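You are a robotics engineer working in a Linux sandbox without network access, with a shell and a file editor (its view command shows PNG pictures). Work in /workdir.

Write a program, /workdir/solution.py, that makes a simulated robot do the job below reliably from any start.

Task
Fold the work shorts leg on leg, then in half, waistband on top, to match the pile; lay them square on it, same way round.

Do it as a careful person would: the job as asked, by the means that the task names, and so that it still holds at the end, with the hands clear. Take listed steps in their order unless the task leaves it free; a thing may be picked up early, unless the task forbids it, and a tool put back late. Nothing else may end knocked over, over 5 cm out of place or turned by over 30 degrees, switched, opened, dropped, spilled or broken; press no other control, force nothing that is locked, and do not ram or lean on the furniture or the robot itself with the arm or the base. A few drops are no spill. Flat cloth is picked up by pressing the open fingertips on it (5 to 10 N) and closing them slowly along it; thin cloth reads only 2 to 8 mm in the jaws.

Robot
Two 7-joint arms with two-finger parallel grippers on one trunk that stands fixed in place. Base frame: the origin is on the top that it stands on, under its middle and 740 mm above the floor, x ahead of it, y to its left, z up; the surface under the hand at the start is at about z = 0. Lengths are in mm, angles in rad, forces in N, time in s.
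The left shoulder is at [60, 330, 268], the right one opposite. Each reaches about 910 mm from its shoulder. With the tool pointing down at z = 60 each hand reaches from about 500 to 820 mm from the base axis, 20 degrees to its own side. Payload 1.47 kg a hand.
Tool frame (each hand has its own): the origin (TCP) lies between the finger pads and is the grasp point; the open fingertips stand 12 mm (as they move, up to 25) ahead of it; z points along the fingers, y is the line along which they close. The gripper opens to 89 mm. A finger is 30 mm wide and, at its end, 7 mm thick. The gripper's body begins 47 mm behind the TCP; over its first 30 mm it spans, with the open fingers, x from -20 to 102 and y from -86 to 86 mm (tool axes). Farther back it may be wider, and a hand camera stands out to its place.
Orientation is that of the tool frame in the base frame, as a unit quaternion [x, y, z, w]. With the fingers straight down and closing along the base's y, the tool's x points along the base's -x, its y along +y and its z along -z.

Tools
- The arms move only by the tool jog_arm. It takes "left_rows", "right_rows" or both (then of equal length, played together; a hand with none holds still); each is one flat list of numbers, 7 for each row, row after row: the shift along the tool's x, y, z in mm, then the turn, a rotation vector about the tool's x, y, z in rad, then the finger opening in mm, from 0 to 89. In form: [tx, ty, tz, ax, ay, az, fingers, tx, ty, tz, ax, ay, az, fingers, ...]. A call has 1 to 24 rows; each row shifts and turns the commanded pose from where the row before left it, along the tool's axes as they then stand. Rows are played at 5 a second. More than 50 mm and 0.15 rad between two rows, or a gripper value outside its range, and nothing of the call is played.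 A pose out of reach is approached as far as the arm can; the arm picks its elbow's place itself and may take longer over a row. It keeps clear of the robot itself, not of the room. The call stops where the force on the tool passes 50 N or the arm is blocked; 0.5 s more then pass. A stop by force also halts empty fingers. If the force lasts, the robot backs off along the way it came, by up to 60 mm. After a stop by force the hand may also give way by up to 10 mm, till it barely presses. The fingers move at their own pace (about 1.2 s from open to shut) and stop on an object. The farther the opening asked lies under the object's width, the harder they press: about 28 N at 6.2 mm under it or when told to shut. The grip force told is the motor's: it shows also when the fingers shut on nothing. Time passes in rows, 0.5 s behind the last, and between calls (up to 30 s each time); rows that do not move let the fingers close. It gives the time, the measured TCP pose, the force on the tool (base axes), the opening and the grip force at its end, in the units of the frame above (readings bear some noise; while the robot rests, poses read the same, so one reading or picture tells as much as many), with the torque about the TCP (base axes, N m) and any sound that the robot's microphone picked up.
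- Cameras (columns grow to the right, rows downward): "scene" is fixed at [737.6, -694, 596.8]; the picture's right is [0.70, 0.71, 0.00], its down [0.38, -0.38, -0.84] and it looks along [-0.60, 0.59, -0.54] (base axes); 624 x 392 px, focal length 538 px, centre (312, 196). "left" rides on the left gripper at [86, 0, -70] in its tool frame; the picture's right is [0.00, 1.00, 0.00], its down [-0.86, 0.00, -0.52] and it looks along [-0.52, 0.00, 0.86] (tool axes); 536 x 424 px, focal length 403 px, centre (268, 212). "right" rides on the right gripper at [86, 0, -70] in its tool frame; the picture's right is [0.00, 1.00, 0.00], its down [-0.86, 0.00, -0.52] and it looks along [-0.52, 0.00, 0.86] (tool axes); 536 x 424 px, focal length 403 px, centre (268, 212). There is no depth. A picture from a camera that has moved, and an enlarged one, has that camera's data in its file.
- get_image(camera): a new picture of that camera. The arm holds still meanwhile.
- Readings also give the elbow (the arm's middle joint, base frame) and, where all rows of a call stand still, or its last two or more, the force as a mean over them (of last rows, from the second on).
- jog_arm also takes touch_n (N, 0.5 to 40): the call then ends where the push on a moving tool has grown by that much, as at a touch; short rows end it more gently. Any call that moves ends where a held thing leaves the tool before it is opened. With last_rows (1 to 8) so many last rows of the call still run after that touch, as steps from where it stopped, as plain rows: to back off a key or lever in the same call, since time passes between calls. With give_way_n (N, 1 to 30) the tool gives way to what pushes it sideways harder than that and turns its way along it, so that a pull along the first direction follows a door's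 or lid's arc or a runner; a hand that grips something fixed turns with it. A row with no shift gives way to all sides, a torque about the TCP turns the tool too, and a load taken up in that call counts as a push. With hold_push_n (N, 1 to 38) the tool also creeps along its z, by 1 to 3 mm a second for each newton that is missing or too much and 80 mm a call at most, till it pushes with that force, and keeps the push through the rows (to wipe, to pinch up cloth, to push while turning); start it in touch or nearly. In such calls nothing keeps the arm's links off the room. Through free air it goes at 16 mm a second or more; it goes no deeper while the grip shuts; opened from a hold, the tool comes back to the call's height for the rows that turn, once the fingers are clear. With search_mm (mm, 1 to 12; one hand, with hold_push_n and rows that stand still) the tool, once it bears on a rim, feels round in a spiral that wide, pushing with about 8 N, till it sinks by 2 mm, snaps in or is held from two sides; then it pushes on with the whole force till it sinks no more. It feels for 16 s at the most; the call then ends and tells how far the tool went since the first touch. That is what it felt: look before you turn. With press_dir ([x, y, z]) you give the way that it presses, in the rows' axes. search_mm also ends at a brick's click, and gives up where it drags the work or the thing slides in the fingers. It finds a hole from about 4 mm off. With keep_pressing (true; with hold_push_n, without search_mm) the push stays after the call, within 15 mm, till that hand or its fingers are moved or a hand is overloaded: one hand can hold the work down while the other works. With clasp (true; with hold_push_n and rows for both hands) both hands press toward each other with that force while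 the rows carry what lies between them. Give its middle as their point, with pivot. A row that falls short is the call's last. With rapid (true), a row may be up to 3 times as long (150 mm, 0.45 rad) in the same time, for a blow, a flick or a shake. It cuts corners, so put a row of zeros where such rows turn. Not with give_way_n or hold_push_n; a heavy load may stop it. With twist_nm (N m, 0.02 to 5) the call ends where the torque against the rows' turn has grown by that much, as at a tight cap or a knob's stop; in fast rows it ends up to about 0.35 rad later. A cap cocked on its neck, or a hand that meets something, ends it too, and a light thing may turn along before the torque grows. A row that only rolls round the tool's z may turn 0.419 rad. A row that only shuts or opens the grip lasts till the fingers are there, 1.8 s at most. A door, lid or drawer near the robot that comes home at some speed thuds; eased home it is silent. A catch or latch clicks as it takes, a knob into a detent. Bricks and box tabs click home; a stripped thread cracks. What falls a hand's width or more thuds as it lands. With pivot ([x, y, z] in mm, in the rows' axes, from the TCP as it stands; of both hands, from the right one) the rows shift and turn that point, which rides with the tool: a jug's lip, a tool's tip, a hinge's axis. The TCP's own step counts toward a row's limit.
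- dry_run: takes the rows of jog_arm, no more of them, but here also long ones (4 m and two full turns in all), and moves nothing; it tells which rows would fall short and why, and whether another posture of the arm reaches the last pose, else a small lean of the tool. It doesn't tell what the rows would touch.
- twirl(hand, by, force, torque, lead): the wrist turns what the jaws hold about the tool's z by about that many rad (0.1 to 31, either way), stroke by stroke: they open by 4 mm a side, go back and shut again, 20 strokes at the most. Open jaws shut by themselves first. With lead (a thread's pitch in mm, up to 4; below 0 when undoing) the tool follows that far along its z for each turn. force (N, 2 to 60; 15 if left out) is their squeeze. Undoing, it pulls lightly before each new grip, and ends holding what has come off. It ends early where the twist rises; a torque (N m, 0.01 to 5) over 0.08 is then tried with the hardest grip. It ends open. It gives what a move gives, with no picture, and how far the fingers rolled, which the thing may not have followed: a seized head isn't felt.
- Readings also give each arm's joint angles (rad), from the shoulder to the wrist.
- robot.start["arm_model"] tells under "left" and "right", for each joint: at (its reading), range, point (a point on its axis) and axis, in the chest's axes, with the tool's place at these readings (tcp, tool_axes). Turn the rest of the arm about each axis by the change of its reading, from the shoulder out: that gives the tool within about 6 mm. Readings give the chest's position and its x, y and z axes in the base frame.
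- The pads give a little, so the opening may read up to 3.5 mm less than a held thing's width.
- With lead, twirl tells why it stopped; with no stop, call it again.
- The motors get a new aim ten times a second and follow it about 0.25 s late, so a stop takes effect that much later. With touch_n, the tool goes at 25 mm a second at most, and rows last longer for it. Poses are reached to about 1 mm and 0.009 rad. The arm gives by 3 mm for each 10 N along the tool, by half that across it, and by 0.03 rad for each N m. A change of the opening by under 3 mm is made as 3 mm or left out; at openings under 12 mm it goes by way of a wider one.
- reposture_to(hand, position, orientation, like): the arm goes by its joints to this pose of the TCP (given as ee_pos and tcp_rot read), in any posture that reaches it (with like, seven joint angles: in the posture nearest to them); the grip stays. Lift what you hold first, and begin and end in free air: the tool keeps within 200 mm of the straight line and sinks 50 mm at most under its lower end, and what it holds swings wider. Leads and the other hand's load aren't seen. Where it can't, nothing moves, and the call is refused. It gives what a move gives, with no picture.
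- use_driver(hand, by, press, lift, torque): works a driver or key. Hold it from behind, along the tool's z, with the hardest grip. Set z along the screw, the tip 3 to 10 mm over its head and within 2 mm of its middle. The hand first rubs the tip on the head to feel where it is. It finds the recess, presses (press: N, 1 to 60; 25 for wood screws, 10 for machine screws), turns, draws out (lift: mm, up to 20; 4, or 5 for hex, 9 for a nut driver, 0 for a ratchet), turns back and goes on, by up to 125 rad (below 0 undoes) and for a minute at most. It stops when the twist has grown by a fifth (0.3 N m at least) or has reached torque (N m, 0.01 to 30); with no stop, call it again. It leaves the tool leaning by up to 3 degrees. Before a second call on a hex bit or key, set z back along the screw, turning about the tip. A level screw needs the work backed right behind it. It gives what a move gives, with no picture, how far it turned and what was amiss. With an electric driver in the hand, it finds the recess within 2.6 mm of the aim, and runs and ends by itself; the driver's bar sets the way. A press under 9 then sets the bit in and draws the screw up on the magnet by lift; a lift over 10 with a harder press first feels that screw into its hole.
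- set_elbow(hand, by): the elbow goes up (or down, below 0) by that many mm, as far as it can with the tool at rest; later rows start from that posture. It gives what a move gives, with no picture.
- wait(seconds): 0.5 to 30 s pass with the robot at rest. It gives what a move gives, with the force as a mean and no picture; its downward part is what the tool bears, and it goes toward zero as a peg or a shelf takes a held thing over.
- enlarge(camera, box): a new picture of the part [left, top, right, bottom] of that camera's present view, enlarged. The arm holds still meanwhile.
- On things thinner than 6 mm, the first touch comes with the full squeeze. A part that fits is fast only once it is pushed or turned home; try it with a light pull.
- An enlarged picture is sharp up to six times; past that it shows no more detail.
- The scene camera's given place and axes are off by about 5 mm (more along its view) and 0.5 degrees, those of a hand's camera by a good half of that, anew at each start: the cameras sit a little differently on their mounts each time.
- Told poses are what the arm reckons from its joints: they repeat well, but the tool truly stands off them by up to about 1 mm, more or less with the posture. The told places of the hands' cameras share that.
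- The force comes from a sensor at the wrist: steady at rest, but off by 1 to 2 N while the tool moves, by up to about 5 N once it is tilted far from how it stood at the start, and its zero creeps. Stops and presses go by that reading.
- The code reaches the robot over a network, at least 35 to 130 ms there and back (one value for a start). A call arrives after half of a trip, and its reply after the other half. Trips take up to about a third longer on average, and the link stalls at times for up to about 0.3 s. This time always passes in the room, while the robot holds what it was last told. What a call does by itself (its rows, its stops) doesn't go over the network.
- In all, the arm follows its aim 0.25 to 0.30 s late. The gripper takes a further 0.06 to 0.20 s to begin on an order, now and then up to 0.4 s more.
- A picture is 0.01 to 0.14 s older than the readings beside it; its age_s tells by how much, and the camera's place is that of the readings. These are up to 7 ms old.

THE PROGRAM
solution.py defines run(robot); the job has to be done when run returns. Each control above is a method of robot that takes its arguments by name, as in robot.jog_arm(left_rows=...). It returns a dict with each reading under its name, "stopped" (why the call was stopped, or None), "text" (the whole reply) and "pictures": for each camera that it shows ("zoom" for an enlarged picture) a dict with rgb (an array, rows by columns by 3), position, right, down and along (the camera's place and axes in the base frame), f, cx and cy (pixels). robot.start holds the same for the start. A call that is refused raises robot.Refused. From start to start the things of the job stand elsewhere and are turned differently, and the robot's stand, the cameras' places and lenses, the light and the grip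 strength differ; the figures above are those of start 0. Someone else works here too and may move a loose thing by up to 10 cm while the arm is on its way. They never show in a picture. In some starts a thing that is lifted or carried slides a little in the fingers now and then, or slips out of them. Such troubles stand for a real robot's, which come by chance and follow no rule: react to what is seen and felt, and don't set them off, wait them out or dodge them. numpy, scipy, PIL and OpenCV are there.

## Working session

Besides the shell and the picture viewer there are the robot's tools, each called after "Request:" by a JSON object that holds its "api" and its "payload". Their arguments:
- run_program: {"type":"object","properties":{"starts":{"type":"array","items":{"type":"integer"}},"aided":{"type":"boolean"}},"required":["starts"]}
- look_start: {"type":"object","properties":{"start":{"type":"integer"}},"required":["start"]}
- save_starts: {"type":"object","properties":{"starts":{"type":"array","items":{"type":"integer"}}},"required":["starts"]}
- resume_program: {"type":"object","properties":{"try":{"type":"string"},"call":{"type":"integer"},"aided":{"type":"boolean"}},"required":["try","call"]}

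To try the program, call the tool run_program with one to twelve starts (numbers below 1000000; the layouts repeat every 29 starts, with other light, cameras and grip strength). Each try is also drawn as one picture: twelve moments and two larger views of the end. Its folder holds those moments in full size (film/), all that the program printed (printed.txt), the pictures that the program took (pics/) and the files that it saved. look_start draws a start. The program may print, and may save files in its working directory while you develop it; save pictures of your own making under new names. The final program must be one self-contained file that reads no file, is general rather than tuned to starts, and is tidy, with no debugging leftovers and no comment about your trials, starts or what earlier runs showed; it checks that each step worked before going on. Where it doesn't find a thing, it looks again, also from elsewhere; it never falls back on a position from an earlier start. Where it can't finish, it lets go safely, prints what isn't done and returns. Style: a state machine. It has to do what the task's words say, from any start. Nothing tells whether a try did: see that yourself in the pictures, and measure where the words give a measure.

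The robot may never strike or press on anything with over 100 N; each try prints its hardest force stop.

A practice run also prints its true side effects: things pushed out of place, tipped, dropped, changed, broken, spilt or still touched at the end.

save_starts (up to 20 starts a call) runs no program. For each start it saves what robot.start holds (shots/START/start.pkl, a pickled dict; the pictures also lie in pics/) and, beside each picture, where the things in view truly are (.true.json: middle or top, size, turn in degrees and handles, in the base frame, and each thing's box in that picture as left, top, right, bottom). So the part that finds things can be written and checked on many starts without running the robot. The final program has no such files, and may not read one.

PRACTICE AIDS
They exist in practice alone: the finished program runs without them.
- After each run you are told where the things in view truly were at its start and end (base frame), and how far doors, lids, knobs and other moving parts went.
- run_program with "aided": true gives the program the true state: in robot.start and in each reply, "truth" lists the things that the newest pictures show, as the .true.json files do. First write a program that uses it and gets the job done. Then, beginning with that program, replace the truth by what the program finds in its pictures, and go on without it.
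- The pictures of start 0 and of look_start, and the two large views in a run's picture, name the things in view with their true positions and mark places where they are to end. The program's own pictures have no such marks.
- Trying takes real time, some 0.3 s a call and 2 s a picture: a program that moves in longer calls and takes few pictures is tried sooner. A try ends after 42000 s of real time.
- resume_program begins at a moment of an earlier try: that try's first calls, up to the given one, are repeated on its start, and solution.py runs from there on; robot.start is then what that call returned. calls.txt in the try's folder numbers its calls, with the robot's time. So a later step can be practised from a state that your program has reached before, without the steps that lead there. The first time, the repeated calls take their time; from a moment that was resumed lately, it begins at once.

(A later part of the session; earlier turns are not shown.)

```bash
cd /workdir; cat src/2_sight.py src/3_plan.py
```

```text
# ---------------------------------------------------------------- sight

CELL = 2.0
CORNER = np.array([-100.0, -900.0])
CELLS = CORNER + CELL * np.stack(np.meshgrid(np.arange(550), np.arange(950), indexing="ij"), -1)
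CLOTH_BLUE, WOOD_BLUE = -0.33, -0.88

# One side of the flat shorts: out from the centre seam, and down from the waist.
LENGTH, WAIST, HEM, CROTCH = 470.0, 188.0, 290.0, 265.0
PATTERN = np.array([(0, 0), (WAIST, 0), (WAIST, 40), (211, 68), (245, 150), (273, CROTCH),
                    (HEM, LENGTH), (15, LENGTH), (0, CROTCH)], float)
# A piece of the pile: out from its straight side, and from its fold toward its waistband.
PIECE = np.array([(0, 0), (272, 0), (HEM, 40), (HEM, 197), (211, 197), (WAIST, 224), (WAIST, 264), (0, 264)], float)


class Frame:
    """A place and a turn on the table, or an array of them."""

    def __init__(self, origin, turn):
        self.origin, self.turn = np.asarray(origin, float), turn

    def __call__(self, x, y):
        x, y = np.asarray(x, float)[..., None], np.asarray(y, float)[..., None]
        return self.origin + x * unit(self.turn) + y * unit(self.turn + QUARTER)

    def local(self, points):
        d = np.asarray(points)[..., :2] - self.origin
        return np.stack([d @ unit(self.turn), d @ unit(self.turn + QUARTER)], -1)


def project(picture, points):
    d = np.asarray(points, float) - picture["position"]
    depth = np.maximum(d @ picture["along"], 1.0)
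    return np.stack([picture["cx"] + picture["f"] * (d @ picture["right"]) / depth,
                     picture["cy"] + picture["f"] * (d @ picture["down"]) / depth], -1)


def sample(image, picture, points):
    """The image's values at these points; NaN where the picture doesn't show them."""
    pixels = project(picture, points).astype(np.float32)
    return cv2.remap(image, pixels[..., 0], pixels[..., 1], cv2.INTER_LINEAR,
                     borderMode=cv2.BORDER_CONSTANT, borderValue=np.nan)


def slopes(picture):
    rows, columns = np.indices(picture["rgb"].shape[:2])
    return (columns - picture["cx"]) / picture["f"], (rows - picture["cy"]) / picture["f"]


def blueness(picture):
    """Log of blue over red, counted from the cloth's own; NaN where the open fingers stand."""
    rgb = cv2.GaussianBlur(picture["rgb"][:, :, :3].astype(np.float32), (0, 0), 0.7) + 4.0
    blue = np.log(rgb[..., 2] / rgb[..., 0])
    cloth = blue[blue > 0.15]
    blue -= np.median(cloth) if cloth.size > 1500 else 0.42
    across, down = slopes(picture)
    blue[(down > 0.15) & (abs(across) > 0.29)] = np.nan
    return blue


def plan_view(pictures, z):
    """Blueness over the table's cells."""
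    return np.fmax.reduce([sample(blueness(p), p, raised(CELLS, z)) for p in pictures])


def largest(mask):
    labels, count = ndimage.label(mask)
    return labels == 1 + np.argmax(np.bincount(labels.ravel())[1:]) if count else mask


def depth_in(mask):
    """How far each cell lies inside the mask; below zero outside it."""
    inner, outer = (cv2.distanceTransform(m.astype(np.uint8), cv2.DIST_L2, 5) for m in (mask, ~mask))
    return CELL * np.where(mask, np.minimum(inner, 1e3) - 0.5, 0.5 - np.minimum(outer, 1e3))


def lookup(field, points):
    index = np.moveaxis((np.asarray(points)[..., :2] - CORNER) / CELL, -1, 0)
    return ndimage.map_coordinates(field, index.reshape(2, -1), order=1, mode="nearest").reshape(index.shape[1:])


def filled(polygon):
    corners = np.round((polygon - CORNER) / CELL * 16)[:, ::-1].astype(np.int32)
    return cv2.fillPoly(np.zeros(CELLS.shape[:2], np.uint8), [corners], 1, shift=4) > 0


def hull(mask):
    return filled(cv2.convexHull(CELLS[mask].astype(np.float32))[:, 0])


def outline(polygon, spacing=8.0):
    ends = zip(polygon, np.roll(polygon, -1, 0))
    return np.vstack([np.linspace(a, b, int(norm(b - a) / spacing) + 1, endpoint=False) for a, b in ends])


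def fit(depth, points, frame, weights=1.0):
    """Moves frame so that the points, given in it, lie on the edge of the mask whose depth is given."""
    middle = points.mean(0)

    def placed(v):
        return Frame(Frame(frame(*middle) + v[:2], frame.turn + v[2] / 200)(*-middle), frame.turn + v[2] / 200)

    best = optimize.least_squares(lambda v: weights * lookup(depth, placed(v)(*points.T)), np.full(3, 0.5),
                                  loss="cauchy", f_scale=4.0, diff_step=None, x_scale=10.0, max_nfev=60)
    return placed(best.x)


def find_pile(cloth, near=None):
    """The top piece's frame, and the share of its outline that lies on the cloth's edge."""
    depth, rim = depth_in(cloth), outline(PIECE)
    middles = CELLS[::6, ::6][depth[::6, ::6] > 80.0]
    if near is not None:
        middles = middles[norm(middles - near) < 170.0]
    if not len(middles):
        return None, 0.0
    turns = np.radians(np.arange(0.0, 360.0, 6.0))
    shapes = Frame(np.zeros(2), turns[:, None])(*(rim[::3] - rim.mean(0)).T)
    cost = np.minimum(abs(lookup(depth, middles[:, None, None] + shapes) - 4.0), 25.0).mean(-1)
    m, t = np.unravel_index(np.argmin(cost), cost.shape)
    frame = Frame(Frame(middles[m], turns[t])(*-rim.mean(0)), turns[t])
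    # The piece underneath may show at the fold and the hems, so those edges count little.
    frame = fit(depth, rim, frame, np.where((rim[:, 1] > 200.0) | (rim[:, 0] < 1.0) & (rim[:, 1] > 130.0), 1.0, 0.2))
    return frame, np.mean(abs(lookup(depth, frame(*rim.T)) - 7.0) < 15.0)


def lowest_corner(pictures, nearest, farthest):
    """Where to take the hanging cloth: just above the lowest point of its outline, ranged by stereo."""
    main = pictures[0]
    shades = [np.clip(blueness(p) / -CLOTH_BLUE * 1.5 + 2.0, 0.0, 1.0) for p in pictures]
    cloth = largest(ndimage.binary_opening(shades[0] > 0.5, iterations=2))
    across, down = slopes(main)
    rays = main["along"] + across[..., None] * np.asarray(main["right"]) + down[..., None] * np.asarray(main["down"])
    edge = cloth & ~ndimage.binary_erosion(cloth, border_value=1)
    ranges = 1.0 / np.linspace(1.0 / farthest, 1.0 / nearest, 110)
    costs = []
    for far in ranges:
        errors = [abs(sample(s, p, main["position"] + rays * far) - shades[0]) for s, p in zip(shades[1:], pictures[1:])]
        costs.append(cv2.blur(np.nan_to_num(sum(errors), nan=0.3), (25, 25))[edge])
    costs = np.array(costs)
    best = costs.argmin(0)
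    points = main["position"] + rays[edge] * ranges[best][:, None]
    sure = (costs.min(0) < 0.12) & (best > 0) & (best < len(ranges) - 1) & (points[:, 2] > 70.0)
    if sure.sum() < 30:
        return None
    points, far = points[sure], ranges[best][sure]
    tip = np.argsort(points[:, 2])[4]
    far = np.median(far[norm(points - points[tip]) < 25.0])
    body = main["position"] + rays[cloth] * far
    tip = body[np.argmin(norm(body - points[tip]))]
    inward = body[norm(body - tip) < 55.0].mean(0) - tip
    return tip + inward / norm(inward) * 30.0


# ---------------------------------------------------------------- where to work

FOLD = 272.0                     # from the waist to the second fold
FOLD_GRIPS = {"right": 25.0, "left": 250.0}
INSET = 20.0


class Site:
    """The table and the pile on it; rates places by how many mm they lack."""

    def __init__(self, table, pile):
        self.table = depth_in(table)
        self.set_pile(pile)
        spots = CELLS[::10, ::10][(self.table[::10, ::10] > 10.0) & (CELLS[::10, ::10, 0] > 40.0)]
        spots = spots[(radius("left", spots) < 850.0) & (radius("right", spots) < 850.0)]
        turns = np.radians(np.arange(0.0, 360.0, 10.0))
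        self.lanes = Frame(np.repeat(spots, len(turns), 0), np.tile(turns, len(spots)))

    def set_pile(self, frame):
        self.pile = frame
        self.off_pile = -depth_in(filled(frame(*PIECE.T)) | filled(frame(*(PIECE + (16.0, -20.0)).T)))

    def floor(self, points):
        """The height of what a hand finds under it there."""
        return np.where(lookup(self.off_pile, points) < 35.0, 32.0, 0.0)

    def hand_cost(self, hand, points, farthest=690.0):
        far = radius(hand, points)
        return (lack(far, 205.0) + lack(farthest, far) + lack(radius(other(hand), points), 200.0)
                + lack(norm(points), 135.0) + lack(points[..., 0], 70.0))

    def pinch_cost(self, hand, points):
        return (self.hand_cost(hand, points) + lack(lookup(self.table, points), 25.0)
                + 0.5 * np.minimum(lack(lookup(self.off_pile, points), 60.0), 90.0))

    def cloth_cost(self, points):
        """For points along the cloth's edge, on the first axis."""
        robot = lack(np.minimum(radius("left", points), radius("right", points)), 80.0) + lack(norm(points), 80.0)
        over = lack(lookup(self.table, points), 5.0)
        return (robot.max(0) + 0.6 * over.mean(0) + lack(110.0, over.max(0))
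                + 0.8 * np.minimum(lack(lookup(self.off_pile, points), 15.0), 100.0).mean(0))

    @staticmethod
    def crossing(left, right):
        return lack(clearance(raised(left, 30.0), raised(right, 30.0)), 170.0)

    def pair_cost(self, left, right):
        return self.pinch_cost("left", left) + self.pinch_cost("right", right) + self.crossing(left, right)

    def choose(self, rough, fine):
        """The best lane: rough rates all of them, fine adds to that for the better ones."""
        cost = rough(self.lanes)
        good = np.argsort(cost)[:1500]
        lanes = Frame(self.lanes.origin[good], self.lanes.turn[good])
        cost = cost[good] + fine(lanes)
        best = np.argmin(cost)
        return Frame(lanes.origin[best], lanes.turn[best]), cost[best]

    def drag_cost(self, lanes, ends, depth, rim):
        """The hands, at ends across the lane, draw the cloth with that rim along it to its origin."""
        cost = self.cloth_cost(lanes(rim[:, :1], rim[:, 1:]))
        for hand, across in ends.items():
            end, start = lanes(0.0, across), lanes(-depth - 30.0, across)
            cost += (self.hand_cost(hand, end, 740.0) + self.hand_cost(hand, start, 760.0)
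                     + lack(lookup(self.table, end), 30.0) + 0.1 * self.floor(end))
        return cost

    def spread_lane(self, span, depth, half_width, for_fold):
        """Where to draw the shorts down from two corners; the left hand goes on the lane's right."""
        ends = {hand: -SIDE[hand] * span / 2 for hand in HANDS}
        rim = outline(np.array([(0, -span / 2), (0, span / 2), (-depth, half_width), (-depth, -half_width)]), 90.0)

        def next_grips(lanes):
            if for_fold:
                return lanes(-INSET, 0.0), lanes(INSET - depth, 0.0)
            return lanes(INSET - depth, INSET - half_width), lanes(INSET - depth, half_width - INSET)

        def rough(lanes):
            a, b = next_grips(lanes)
            either = [self.pinch_cost("left", p) + self.pinch_cost("right", q) for p, q in ((a, b), (b, a))]
            return self.drag_cost(lanes, ends, depth, rim) + 1.5 * np.minimum(*either)

        def fine(lanes):
            a, b = next_grips(lanes)
            return (self.crossing(*(lanes(0.0, ends[hand]) for hand in HANDS))
                    + np.minimum(self.pair_cost(a, b), self.pair_cost(b, a)) + 8.0 * abs(wrap(lanes.turn - np.pi)))

        return self.choose(rough, fine)

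    def legs_lane(self, waist_hand):
        """Where to draw the shorts down from their seam; the waist lies on the lane's right."""
        reach = LENGTH / 2 - INSET
        ends = {waist_hand: -reach, other(waist_hand): reach}
        rim = outline(np.column_stack([-PATTERN[:, 0], PATTERN[:, 1] - LENGTH / 2]), 90.0)

        def grips(lanes):
            return [lanes(-FOLD_GRIPS[hand], FOLD - LENGTH / 2) for hand in HANDS]

        def rough(lanes):
            return (self.drag_cost(lanes, ends, HEM + 20.0, rim) + lack(lookup(self.table, lanes(-HEM, reach)), -20.0)
                    + 1.5 * sum(self.pinch_cost(hand, p) for hand, p in zip(HANDS, grips(lanes)))
                    + 60.0 * lack(np.sin(lanes.turn + np.pi), -0.1))

        def fine(lanes):
            return 1.5 * self.crossing(*grips(lanes)) + sum(
                self.crossing(*(lanes(along, ends[hand]) for hand in HANDS)) for along in (0.0, -HEM))

        return self.choose(rough, fine)

    def hanging_spot(self):
        """Where both hands reach high, well over the table."""
        spots = self.lanes.origin
        far = np.maximum(radius("left", spots), radius("right", spots))
        return spots[np.argmin(lack(465.0, far) + 0.5 * lack(lookup(self.table, spots), 200.0) + lack(spots[:, 0], 360.0))]
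```

```bash
cd /workdir; cat dev/dbg.py dev/f2.py dev/show.py dev/tplan.py
```

```text
import pickle, time
T0 = time.time()
LOG = []
def say(*a):
    with open("say.txt", "a") as f: print(*a, file=f)
def I(v): return np.round(np.asarray(v)).astype(int).tolist()
class Spy:
    """wraps the robot: logs pictures with truth, stops and short falls"""
    def __init__(s, r): s.r = r; s.start = r.start; s.Refused = r.Refused; s.tag = ""; s.truth = r.start.get("truth"); s.n = 0; s.last = r.start
    def __getattr__(s, name):
        f = getattr(s.r, name)
        def call(**kw):
            s.n += 1
            r = f(**kw)
            if "clock" in r: s.last = r
            if r.get("truth"): s.truth = r["truth"]
            if name in ("get_image", "enlarge"):
                p = list(r["pictures"].values())[0]
                t = [x for x in r.get("truth") or [] if x["name"].startswith("blue")]
                LOG.append(dict(tag=s.tag, pic=p, truth=t[0] if t else None, all=r.get("truth"), call=s.n))
                pickle.dump(LOG, open("log.pkl", "wb"))
            elif name == "jog_arm":
                if r["stopped"] and "touch_n" not in kw: say(" ! stop", s.tag, s.n, r["stopped"][:90])
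                if "out of reach" in r["text"]: say(" ! short", s.tag, s.n, [l for l in r["text"].split("\n") if "out of reach" in l][0].replace("hand out of reach, approached as far as the arm can", "")[:110])
            return r
        return call
    def show(s, tag):
        L = s.last
        say(f"{tag} #{s.n} t{L['clock']:.0f} r{time.time()-T0:.0f}", *[f"{h[0]}{','.join(map(str, I(L[h+'_ee_pos'])))} w{L[h+'_width']} F{norm(np.array(L[h+'_wrist_force'])):.1f}" for h in HANDS if L[h+'_width'] < 80])
    def keys(s):
        T = [t for t in s.truth if t["name"].startswith("blue")][0]
        k = dict(zip(["Oa", "Ob", "Wb", "Wa", "N", "c"], np.array(T["own_corners"] + [T["neck"], T["centre"]])))
        say(" ", s.tag, T["lies_open"], *[n + ",".join(map(str, I(v))) for n, v in k.items() if n != "c"])
        return k

def park(h): return pose((260, SIDE[h] * 600, 330), SIDE[h] * 0.9)
def top(A, tag, c, z=740):
    h = "right" if c[1] < 60 else "left"
    A.jaws = {k: OPEN for k in HANDS}
    up = {k: carrying(k, np.append(A.at[k][:2], max(A.at[k][2], 200)), A.at[k][3]) for k in HANDS}
    A.go({h: [up[h], looking(h, c, z)], other(h): [up[other(h)], park(other(h))]})
    A.robot.tag = tag
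    p = A.picture(h)
    return p, A.robot.keys()
def pinch(A, spots, g=56.0, zt=48, push=7):
    P = {}
    for h, (xy, hd) in spots.items():
        b = bearing(h, xy); A.jaws[h] = g
        P[h] = lambda z, xy=xy, hd=b + wrap(hd - b, np.pi): pose((*xy, z), hd)
    if len(spots) == 1:
        o = other(next(iter(spots))); A.go({o: [park(o)]})
    A.go({h: [p(160), p(zt)] for h, p in P.items()})
    A.go({h: [p(5)] for h, p in P.items()}, step=5, touch_n=3)
    gs = [g, g] + list(np.arange(g - 7, 13, -7)) + [0, 0]
    A.play({h: [A.at[h]] * len(gs) for h in spots}, jaws=gs, hold_push_n=push)
    for h in spots: A.jaws[h] = 0.0
    A.robot.show("shut")
def release(A, hands):
    A.open(hands, 50.0)
    A.go({h: [A.shifted(h, A.at[h][2] + 90)] for h in hands})
SPOT = np.array([390.0, -20.0])
def airgrab(A, h, level, tag):
    """h holds; the other takes the lowest corner"""
    o = other(h); A.jaws[o] = OPEN
    p = SPOT - unit(bearing(h, SPOT)) * 40
    cs = -SIDE[o] * np.radians([122, 101, 80])
    mid = carrying(h, (*(A.at[h][:2] * 0.7 + p * 0.3), max(A.at[h][2], 420)), (A.at[h][3] + bearing(h, p)) / 2)
    A.go({h: [mid, carrying(h, (*p, 790), bearing(h, p))], o: [facing(o, np.append(SPOT, level + 60), cs[0], 420), facing(o, np.append(SPOT, level), cs[0], 330)]})
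    A.robot.wait(seconds=1.0); A.robot.tag = tag
    at = np.append(SPOT, level)
    for _ in range(2):
        pics = []
        for c in cs:
            A.go({o: [facing(o, at, c, 330)]}); pics.append(A.picture(o))
        cs = cs[::-1]
        tip = lowest_corner(pics, SPOT); k = A.robot.keys()
        say("  tip", I(tip), sorted((int(norm(k[n] - tip)), n) for n in ("Oa", "Ob", "Wa", "Wb"))[:2])
        if abs(tip[2] - at[2]) < 70: break
        at = tip
    g = facing(o, tip, -SIDE[o] * np.radians(95), 0); g[:3] = tip + np.append(unit(-SIDE[o] * np.radians(95)) * 4, 0)
    pre = g.copy(); pre[:2] -= unit(-SIDE[o] * np.radians(95)) * 110; pre[2] -= 25
    A.jaws[o] = 64.0
    A.go({o: [pre]}); A.go({o: [g]}, step=30)
    A.open([o], 0.0); A.robot.show("grab")
    return 790 - tip[2]
def spread(A, w, c, z):
    A.go({h: [carrying(h, (c[0], c[1] + SIDE[h] * w / 2, z), SIDE[h] * np.pi / 2)] for h in HANDS}, step=40)
def lay(A, tag, c, w, a, hd, d, path):
    def at(h, s, z): return carrying(h, (*(c + unit(d) * s + SIDE[h] * unit(a) * w / 2), z), hd[h])
    A.go({h: [at(h, *path[0])] for h in HANDS}, step=40)
    A.robot.wait(seconds=0.8); A.robot.show("hang"); A.robot.tag = tag + "hang"; A.picture("scene"); A.robot.keys()
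    A.go({h: [at(h, s, z) for s, z in path[1:]] for h in HANDS}, step=30)
    A.robot.show("laid")
    release(A, HANDS)
    return top(A, tag, c + unit(d) * path[-1][0] / 2)
def lift(A, c, w, a, z):
    xy = {h: A.at[h][:2].copy() for h in HANDS}; hd = {h: A.at[h][3] for h in HANDS}
    a0 = angle_of(xy["left"] - xy["right"]); w0 = norm(xy["left"] - xy["right"]); c0 = (xy["left"] + xy["right"]) / 2
    a = a0 + wrap(a - a0)
    def at(h, c, an, w, z): return carrying(h, (*(c + SIDE[h] * unit(an) * w / 2), z), hd[h] + an - a0)
    A.go({h: [at(h, c0, a0, w0, 150)] + [at(h, c0 + (c - c0) * s, a0 + (a - a0) * s, w0 + (w - w0) * s, 150 + (z - 150) * min(1, 2 * s)) for s in (.25, .5, .75, 1)] for h in HANDS}, step=40)
    return {h: A.at[h][3] for h in HANDS}
def taut(A, w):
    e = A.at["left"][:3] - A.at["right"][:3]; w0 = norm(e); e /= w0
    A.go({h: [A.at[h] + np.append(SIDE[h] * e * (w - w0) / 2, [0, 0, 0])] for h in HANDS}, step=5, touch_n=3)
    w = norm(A.at["left"][:3] - A.at["right"][:3]); say("  taut", int(w), bool(A.reply["stopped"]))
    return w - (12 if A.reply["stopped"] else 0)
def edge_x(p):
    X = np.arange(300.0, 800, 2); pts = np.stack([np.meshgrid(X, np.arange(-350.0, 200, 10))[0], np.meshgrid(X, np.arange(-350.0, 200, 10))[1], np.zeros((55, len(X)))], -1)
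    return X[np.nonzero((sample(blueness(p), project(p, pts), 0) < -0.88).sum(0) > 8)[0].max()]
def run(robot):
    R = Spy(robot); A = Arms(R)
    c = R.keys()["c"]
    A.go({"right": [carrying("right", (380, -400, 400), 0)], "left": [carrying("left", (380, 400, 400), 0)]})
    p, k = top(A, "heap", c); ex = edge_x(p); say("edge", ex)
    ph = robot.start["left_ee_pos"][0] * 2.4
    pinch(A, {"right": (k["c"][:2] + unit(ph) * 70, ph)}, zt=95)
    h, level = "right", 380
    for i in range(4):
        L = airgrab(A, h, level, f"air{i}"); level = 280
        if A.width(other(h)) < 1: say("MISSED"); return
        if i and L > 490: break
        A.go({h: [carrying(h, (390, SIDE[h] * 230, 480), SIDE[h] * np.pi / 2)], other(h): [carrying(other(h), (390, -SIDE[h] * 90, 600), -SIDE[h] * 1.2)]}, step=40)
        A.open([h], 60.0); h = other(h)
    spread(A, 440, (420, -70), 540)
    w = taut(A, 540)
    hd = {h: A.at[h][3] for h in HANDS}
    p, k = lay(A, "hem", np.array([ex, -70]), w, np.pi / 2, hd, np.pi, [(0, 500), (10, 440), (130, 350), (ex - 260, 480 - (ex - 260)), (ex - 250, 40)])
    a, b = sorted(("Wa", "Wb"), key=lambda n: -k[n][1])
    if norm(k[a] - k[b]) < 270 or abs(k[a][1] - k[b][1]) < 200: say("NO WAIST"); return
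    e = (k[a] - k[b])[:2]; e /= norm(e); d = np.array([e[1], -e[0]]); d *= np.sign(d @ (k["c"] - k["N"])[:2])
    pinch(A, {"left": (k[a][:2] - e * 18 + d * 20, angle_of(d) + np.pi / 2), "right": (k[b][:2] + e * 18 + d * 20, angle_of(d) + np.pi / 2)})
    hd = lift(A, np.array([480, -30]), 280, np.pi / 2, 520); w = taut(A, 350)
    p, k = lay(A, "waist", np.array([ex + 30, -30]), w, np.pi / 2, hd, np.pi, [(0, 520), (0, 420), (120, 350), (ex - 170, 100), (ex - 140, 38)])
import sys,pickle,glob; sys.path.insert(0,'/workdir/dev')
from base import *
# show.py cols scale tags(comma or all) dirs...
cols,sc,tags=int(sys.argv[1]),float(sys.argv[2]),sys.argv[3].split(',')
ims=[]
for d in sys.argv[4:]:
    for it in pickle.load(open(d+'/log.pkl','rb')):
        if tags!=['all'] and it['tag'] not in tags: continue
        p=it['pic']; im=p['rgb'][:,:,::-1].copy(); t=it['truth']
        flip=p['down'][2]>0.3
        if flip: im=im[::-1,::-1].copy()
        if t:
            for n,x in zip(['Oa','Ob','Wb','Wa','N'],t['own_corners']+[t['neck']]):
                u=project(p,x)
                if flip: u=np.array(im.shape[1::-1])-u
                if np.abs(u).max()<5000:
                    u=tuple(int(v) for v in u); cv2.circle(im,u,3,(0,0,255),-1); cv2.putText(im,n,u,0,.6,(0,255,0),1)
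        im=cv2.resize(im,None,fx=sc,fy=sc,interpolation=cv2.INTER_AREA)
        cv2.putText(im,d.split('start')[-1]+' '+it['tag'],(3,14),0,0.45,(0,255,255),1); ims.append(im)
H=max(i.shape[0] for i in ims);W=max(i.shape[1] for i in ims)
ims=[cv2.copyMakeBorder(i,0,H-i.shape[0],0,W-i.shape[1],0) for i in ims]
while len(ims)%cols: ims.append(np.zeros_like(ims[0]))
cv2.imwrite('/workdir/dev/a.png',np.vstack([np.hstack(ims[k:k+cols]) for k in range(0,len(ims),cols)]))
import sys,pickle,time
exec(''.join(open(f'/workdir/src/{n}.py').read() for n in ('1_arms','2_sight','3_plan')))
def site_of(i):
    d=pickle.load(open(f'/workdir/runs/006_start{i}/survey.pkl','rb'))
    blue=plan_view(d['pics'],15.0); wood=-np.fmax.reduce([-sample(blueness(p),p,raised(CELLS,0.)) for p in d['pics']])<WOOD_BLUE
    table=hull(largest(ndimage.binary_opening(wood|(blue>CLOTH_BLUE),iterations=4)))
    pile,share=find_pile((blue>CLOTH_BLUE)&table)
    return Site(table,pile),blue,share
def px(p): return tuple(int(v) for v in ((1000-p[1])/4,(1000-p[0])/4))
if __name__=='__main__':
  ims=[]
  for i in [0,26,1,8,13,16,2,4,6,12,22,24]:
    t=time.time(); S,blue,share=site_of(i)
    im=np.full(CELLS.shape[:2]+(3,),60,np.uint8); im[S.table>0]=(120,170,200); im[blue>CLOTH_BLUE]=(170,140,120); im[S.off_pile<0]=(120,60,30)
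    im=cv2.resize(im[::-1,::-1],None,fx=.5,fy=.5,interpolation=cv2.INTER_AREA)
    def poly(P,col): cv2.polylines(im,[np.array([px(p) for p in P])],True,col,1)
    for h in HANDS: cv2.circle(im,px(SHOULDER[h]),16,(255,255,255),-1)
    cv2.circle(im,px((0,0)),12,(0,0,0),-1); cv2.circle(im,px(S.hanging_spot()),4,(255,0,255),-1)
    o=[]
    L,c=S.spread_lane(540,430,WAIST,False); poly([L(0,-270),L(0,270),L(-430,188),L(-430,-188)],(0,0,255)); o.append(c)
    L,c=S.spread_lane(345,460,HEM,True); poly([L(0,-188),L(0,188),L(-460,290),L(-460,-290)],(0,160,0)); o.append(c)
    for h,col in (('left',(0,255,255)),('right',(255,255,0))):
        L,c=S.legs_lane(h); poly(L(-PATTERN[:,0],PATTERN[:,1]-LENGTH/2),col); o.append(c)
    cv2.putText(im,f"{i} "+" ".join(str(int(c)) for c in o),(5,20),0,.6,(255,255,255),1); ims.append(im[:,30:])
    print(i,round(share,2),np.round(S.pile(158,139)),round(np.degrees(S.pile.turn),1),round(time.time()-t,1))
  cv2.imwrite('/workdir/dev/a.png',np.vstack([np.hstack(ims[k:k+3]) for k in range(0,12,3)]))
```

View /workdir/dev/a.png

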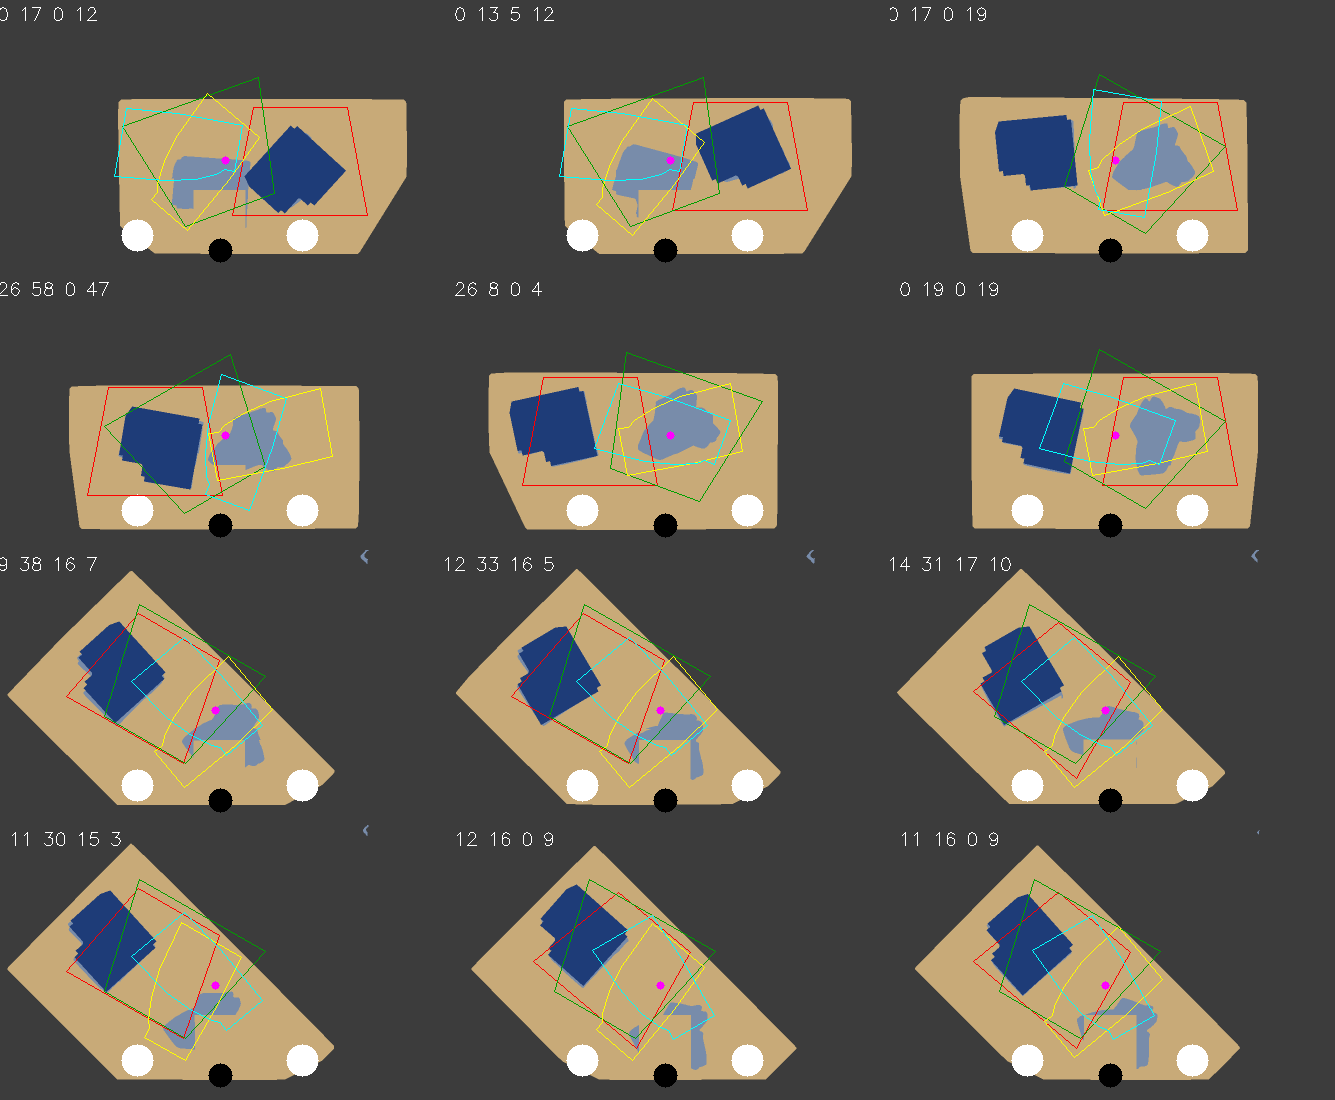

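```bash
cd /workdir; ls runs | tr '\n' ' '; python3 dev/show.py 3 1 hem,waist runs/012_start17 runs/012_start27 runs/012_start13; cat runs/012_start17/say.txt | tail -32; tail -5 runs/012_start17/calls.txt | cut -c1-200
```

```text
002_start1 004_start1 005_start1 006_start0 006_start1 006_start12 006_start13 006_start16 006_start2 006_start22 006_start24 006_start26 006_start4 006_start6 006_start8 007_start1 007_start13 007_start16 007_start18 007_start20 007_start8 008_start16 009_start11 009_start13 009_start17 009_start18 009_start23 009_start27 010_start2 011_start0 011_start11 011_start13 011_start17 011_start23 011_start27 012_start11 012_start13 012_start17 012_start21 012_start23 012_start27 013_start8    0.24 Oa255,-51,2 Ob230,-172,1 Wb241,-116,13 Wa202,-75,1 N230,-228,34
  heap 0.24 Oa255,-51,2 Ob230,-172,1 Wb241,-116,13 Wa202,-75,1 N230,-228,34
edge 596.0
shut #7 t21 r118 r312,-163,41 w9.6 F6.5
 ! short heap 8 left : row 11 (row 11: the arm is stretched; short by 13.0 mm and 0.017 rad)
  air0 0.13 Oa347,-30,4 Ob296,-58,18 Wb321,-103,235 Wa279,-135,216 N247,-161,340
  tip [328, -193, 140] [(107, 'Wa'), (130, 'Wb')]
  air0 0.13 Oa346,-30,4 Ob296,-58,18 Wb321,-103,235 Wa279,-135,216 N247,-161,340
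  tip [256, -192, 128] [(107, 'Wa'), (153, 'Wb')]
grab #24 t47 r328 l256,-196,128 w4.7 F2.2 r327,-125,422 w6.5 F3.6
  air1 0.1 Oa393,-79,738 Ob398,40,178 Wb303,-1,202 Wa463,-18,401 N359,89,328
  tip [357, 120, 204] [(93, 'Ob'), (133, 'Wb')]
  air1 0.1 Oa393,-79,738 Ob399,40,178 Wb303,0,202 Wa463,-18,401 N360,90,328
  tip [391, 42, 212] [(34, 'Ob'), (98, 'Wb')]
grab #43 t82 r563 l362,9,790 w3.7 F2.2 r392,46,212 w2.5 F2.7
  taut 540 False
hang #48 t96 r647 l596,201,501 w3.7 F1.7 r596,-340,501 w2.5 F1.3
  hemhang 0.15 Oa601,243,391 Ob626,-343,466 Wb596,-170,58 Wa584,149,113 N563,-8,94
laid #50 t103 r699 l252,201,40 w3.7 F4.9 r250,-341,38 w2.5 F1.2
  hem 0.62 Oa228,250,1 Ob239,-342,10 Wb565,-196,7 Wa512,164,7 N532,-15,2
shut #57 t124 r776 l495,141,27 w10.5 F8.9 r544,-181,28 w5.6 F6.9
  taut 341 True
hang #61 t133 r841 l626,134,521 w5.3 F1.1 r626,-195,521 w4.7 F0.4
  waisthang 0.14 Oa596,171,65 Ob535,-215,79 Wb636,-212,504 Wa641,147,498 N679,-26,472
laid #63 t139 r884 l170,133,38 w5.3 F3.0 r170,-195,37 w4.7 F1.6
  waist 0.86 Oa587,247,2 Ob544,-210,1 Wb151,-215,15 Wa153,148,22 N143,-30,6
63 139.1 s jog_arm
64 140.8 s jog_arm
65 141.8 s jog_arm
66 146.6 s jog_arm
67 146.7 s get_image
```

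View /workdir/dev/a.png

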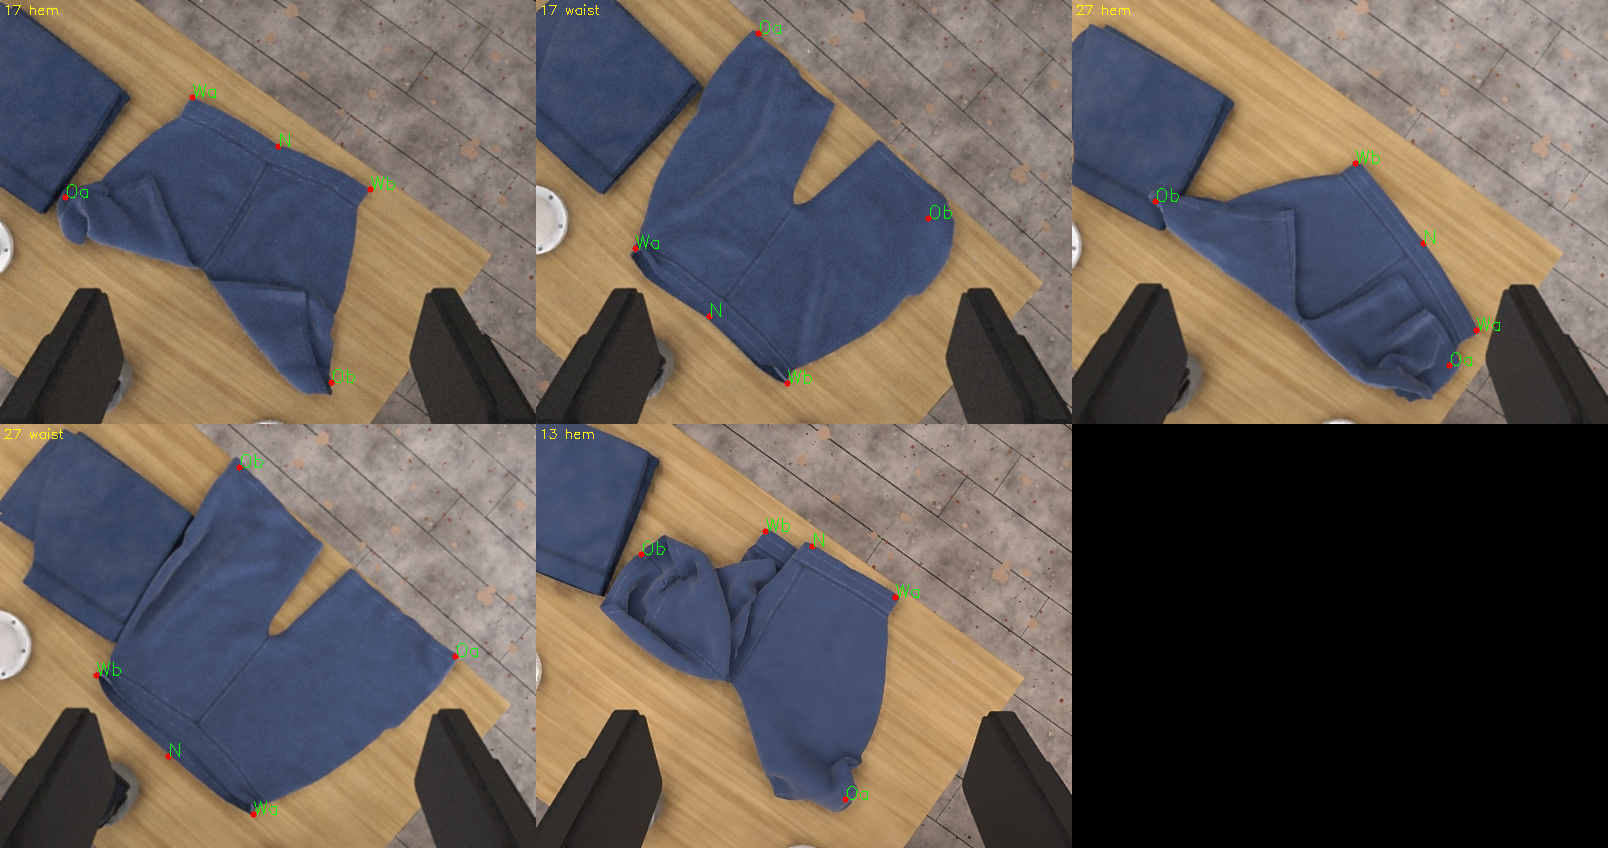

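```bash
cd /workdir; for s in 27 13; do tail -12 runs/012_start$s/say.txt; tail -1 runs/012_start$s/calls.txt; done
```

```text
hang #49 t102 r587 l603,200,500 w2.7 F1.4 r602,-340,499 w5.9 F1.9
  hemhang 0.16 Oa601,-372,320 Ob611,211,447 Wb575,-42,107 Wa597,-370,253 N619,-222,175
 ! stop hemhang 51 stopped in row 21 (left hand): the force on the tool passed its limit at 62 N (the reading
laid #51 t107 r622 l257,197,61 w2.7 F4.8 r254,-340,56 w4.7 F0.5
  hem 0.53 Oa311,-398,1 Ob254,204,35 Wb515,-43,3 Wa393,-396,15 N466,-229,2
shut #58 t130 r709 l488,-55,28 w12.5 F7.3 r381,-372,30 w4.7 F7.6
  taut 349 False
hang #62 t139 r769 l632,145,521 w11.7 F2.8 r632,-205,520 w4.3 F2.7
  waisthang 0.12 Oa630,-285,63 Ob614,172,63 Wb642,162,504 Wa639,-221,509 N650,-33,522
 ! short waisthang 64 right : row 24 (row 24: joint 2, 4 at its end (1 is at the shoulder); short by 9.0 mm and 0.0 rad)
laid #64 t147 r825 l172,144,37 w12.1 F2.5 r179,-203,43 w4.3 F2.5
  waist 0.89 Oa597,-308,15 Ob601,212,2 Wb152,153,28 Wa145,-220,18 N120,-37,8
68 156.1 s get_image
  tip [365, -165, 128] [(117, 'Wb'), (166, 'Wa')]
grab #24 t43 r282 l366,-169,128 w28.1 F4.7 r382,-16,418 w6.4 F7.2
  air1 0.12 Oa372,-25,198 Ob327,18,677 Wb464,-99,368 Wa301,84,309 N436,35,273
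  tip [361, 30, 220] [(59, 'Oa'), (120, 'Wa')]
grab #37 t71 r462 l363,9,791 w2.8 F2.1 r361,34,220 w2.8 F0.4
  taut 539 False
hang #42 t83 r528 l604,200,499 w3.2 F1.6 r604,-340,500 w2.3 F2.0
  hemhang 0.21 Oa608,-319,485 Ob701,204,373 Wb546,81,65 Wa614,-173,80 N663,-18,100
 ! short hemhang 44 right : row 20 (row 20: the arm would meet the robot's body; short by 17.0 mm and 0.0 rad)
laid #44 t89 r561 l254,202,68 w3.2 F0.2 r258,-338,83 w2.3 F0.5
  hem 0.63 Oa228,-308,2 Ob379,249,18 Wb544,94,7 Wa582,-168,10 N566,7,25
NO WAIST
48 96.6 s get_image
```

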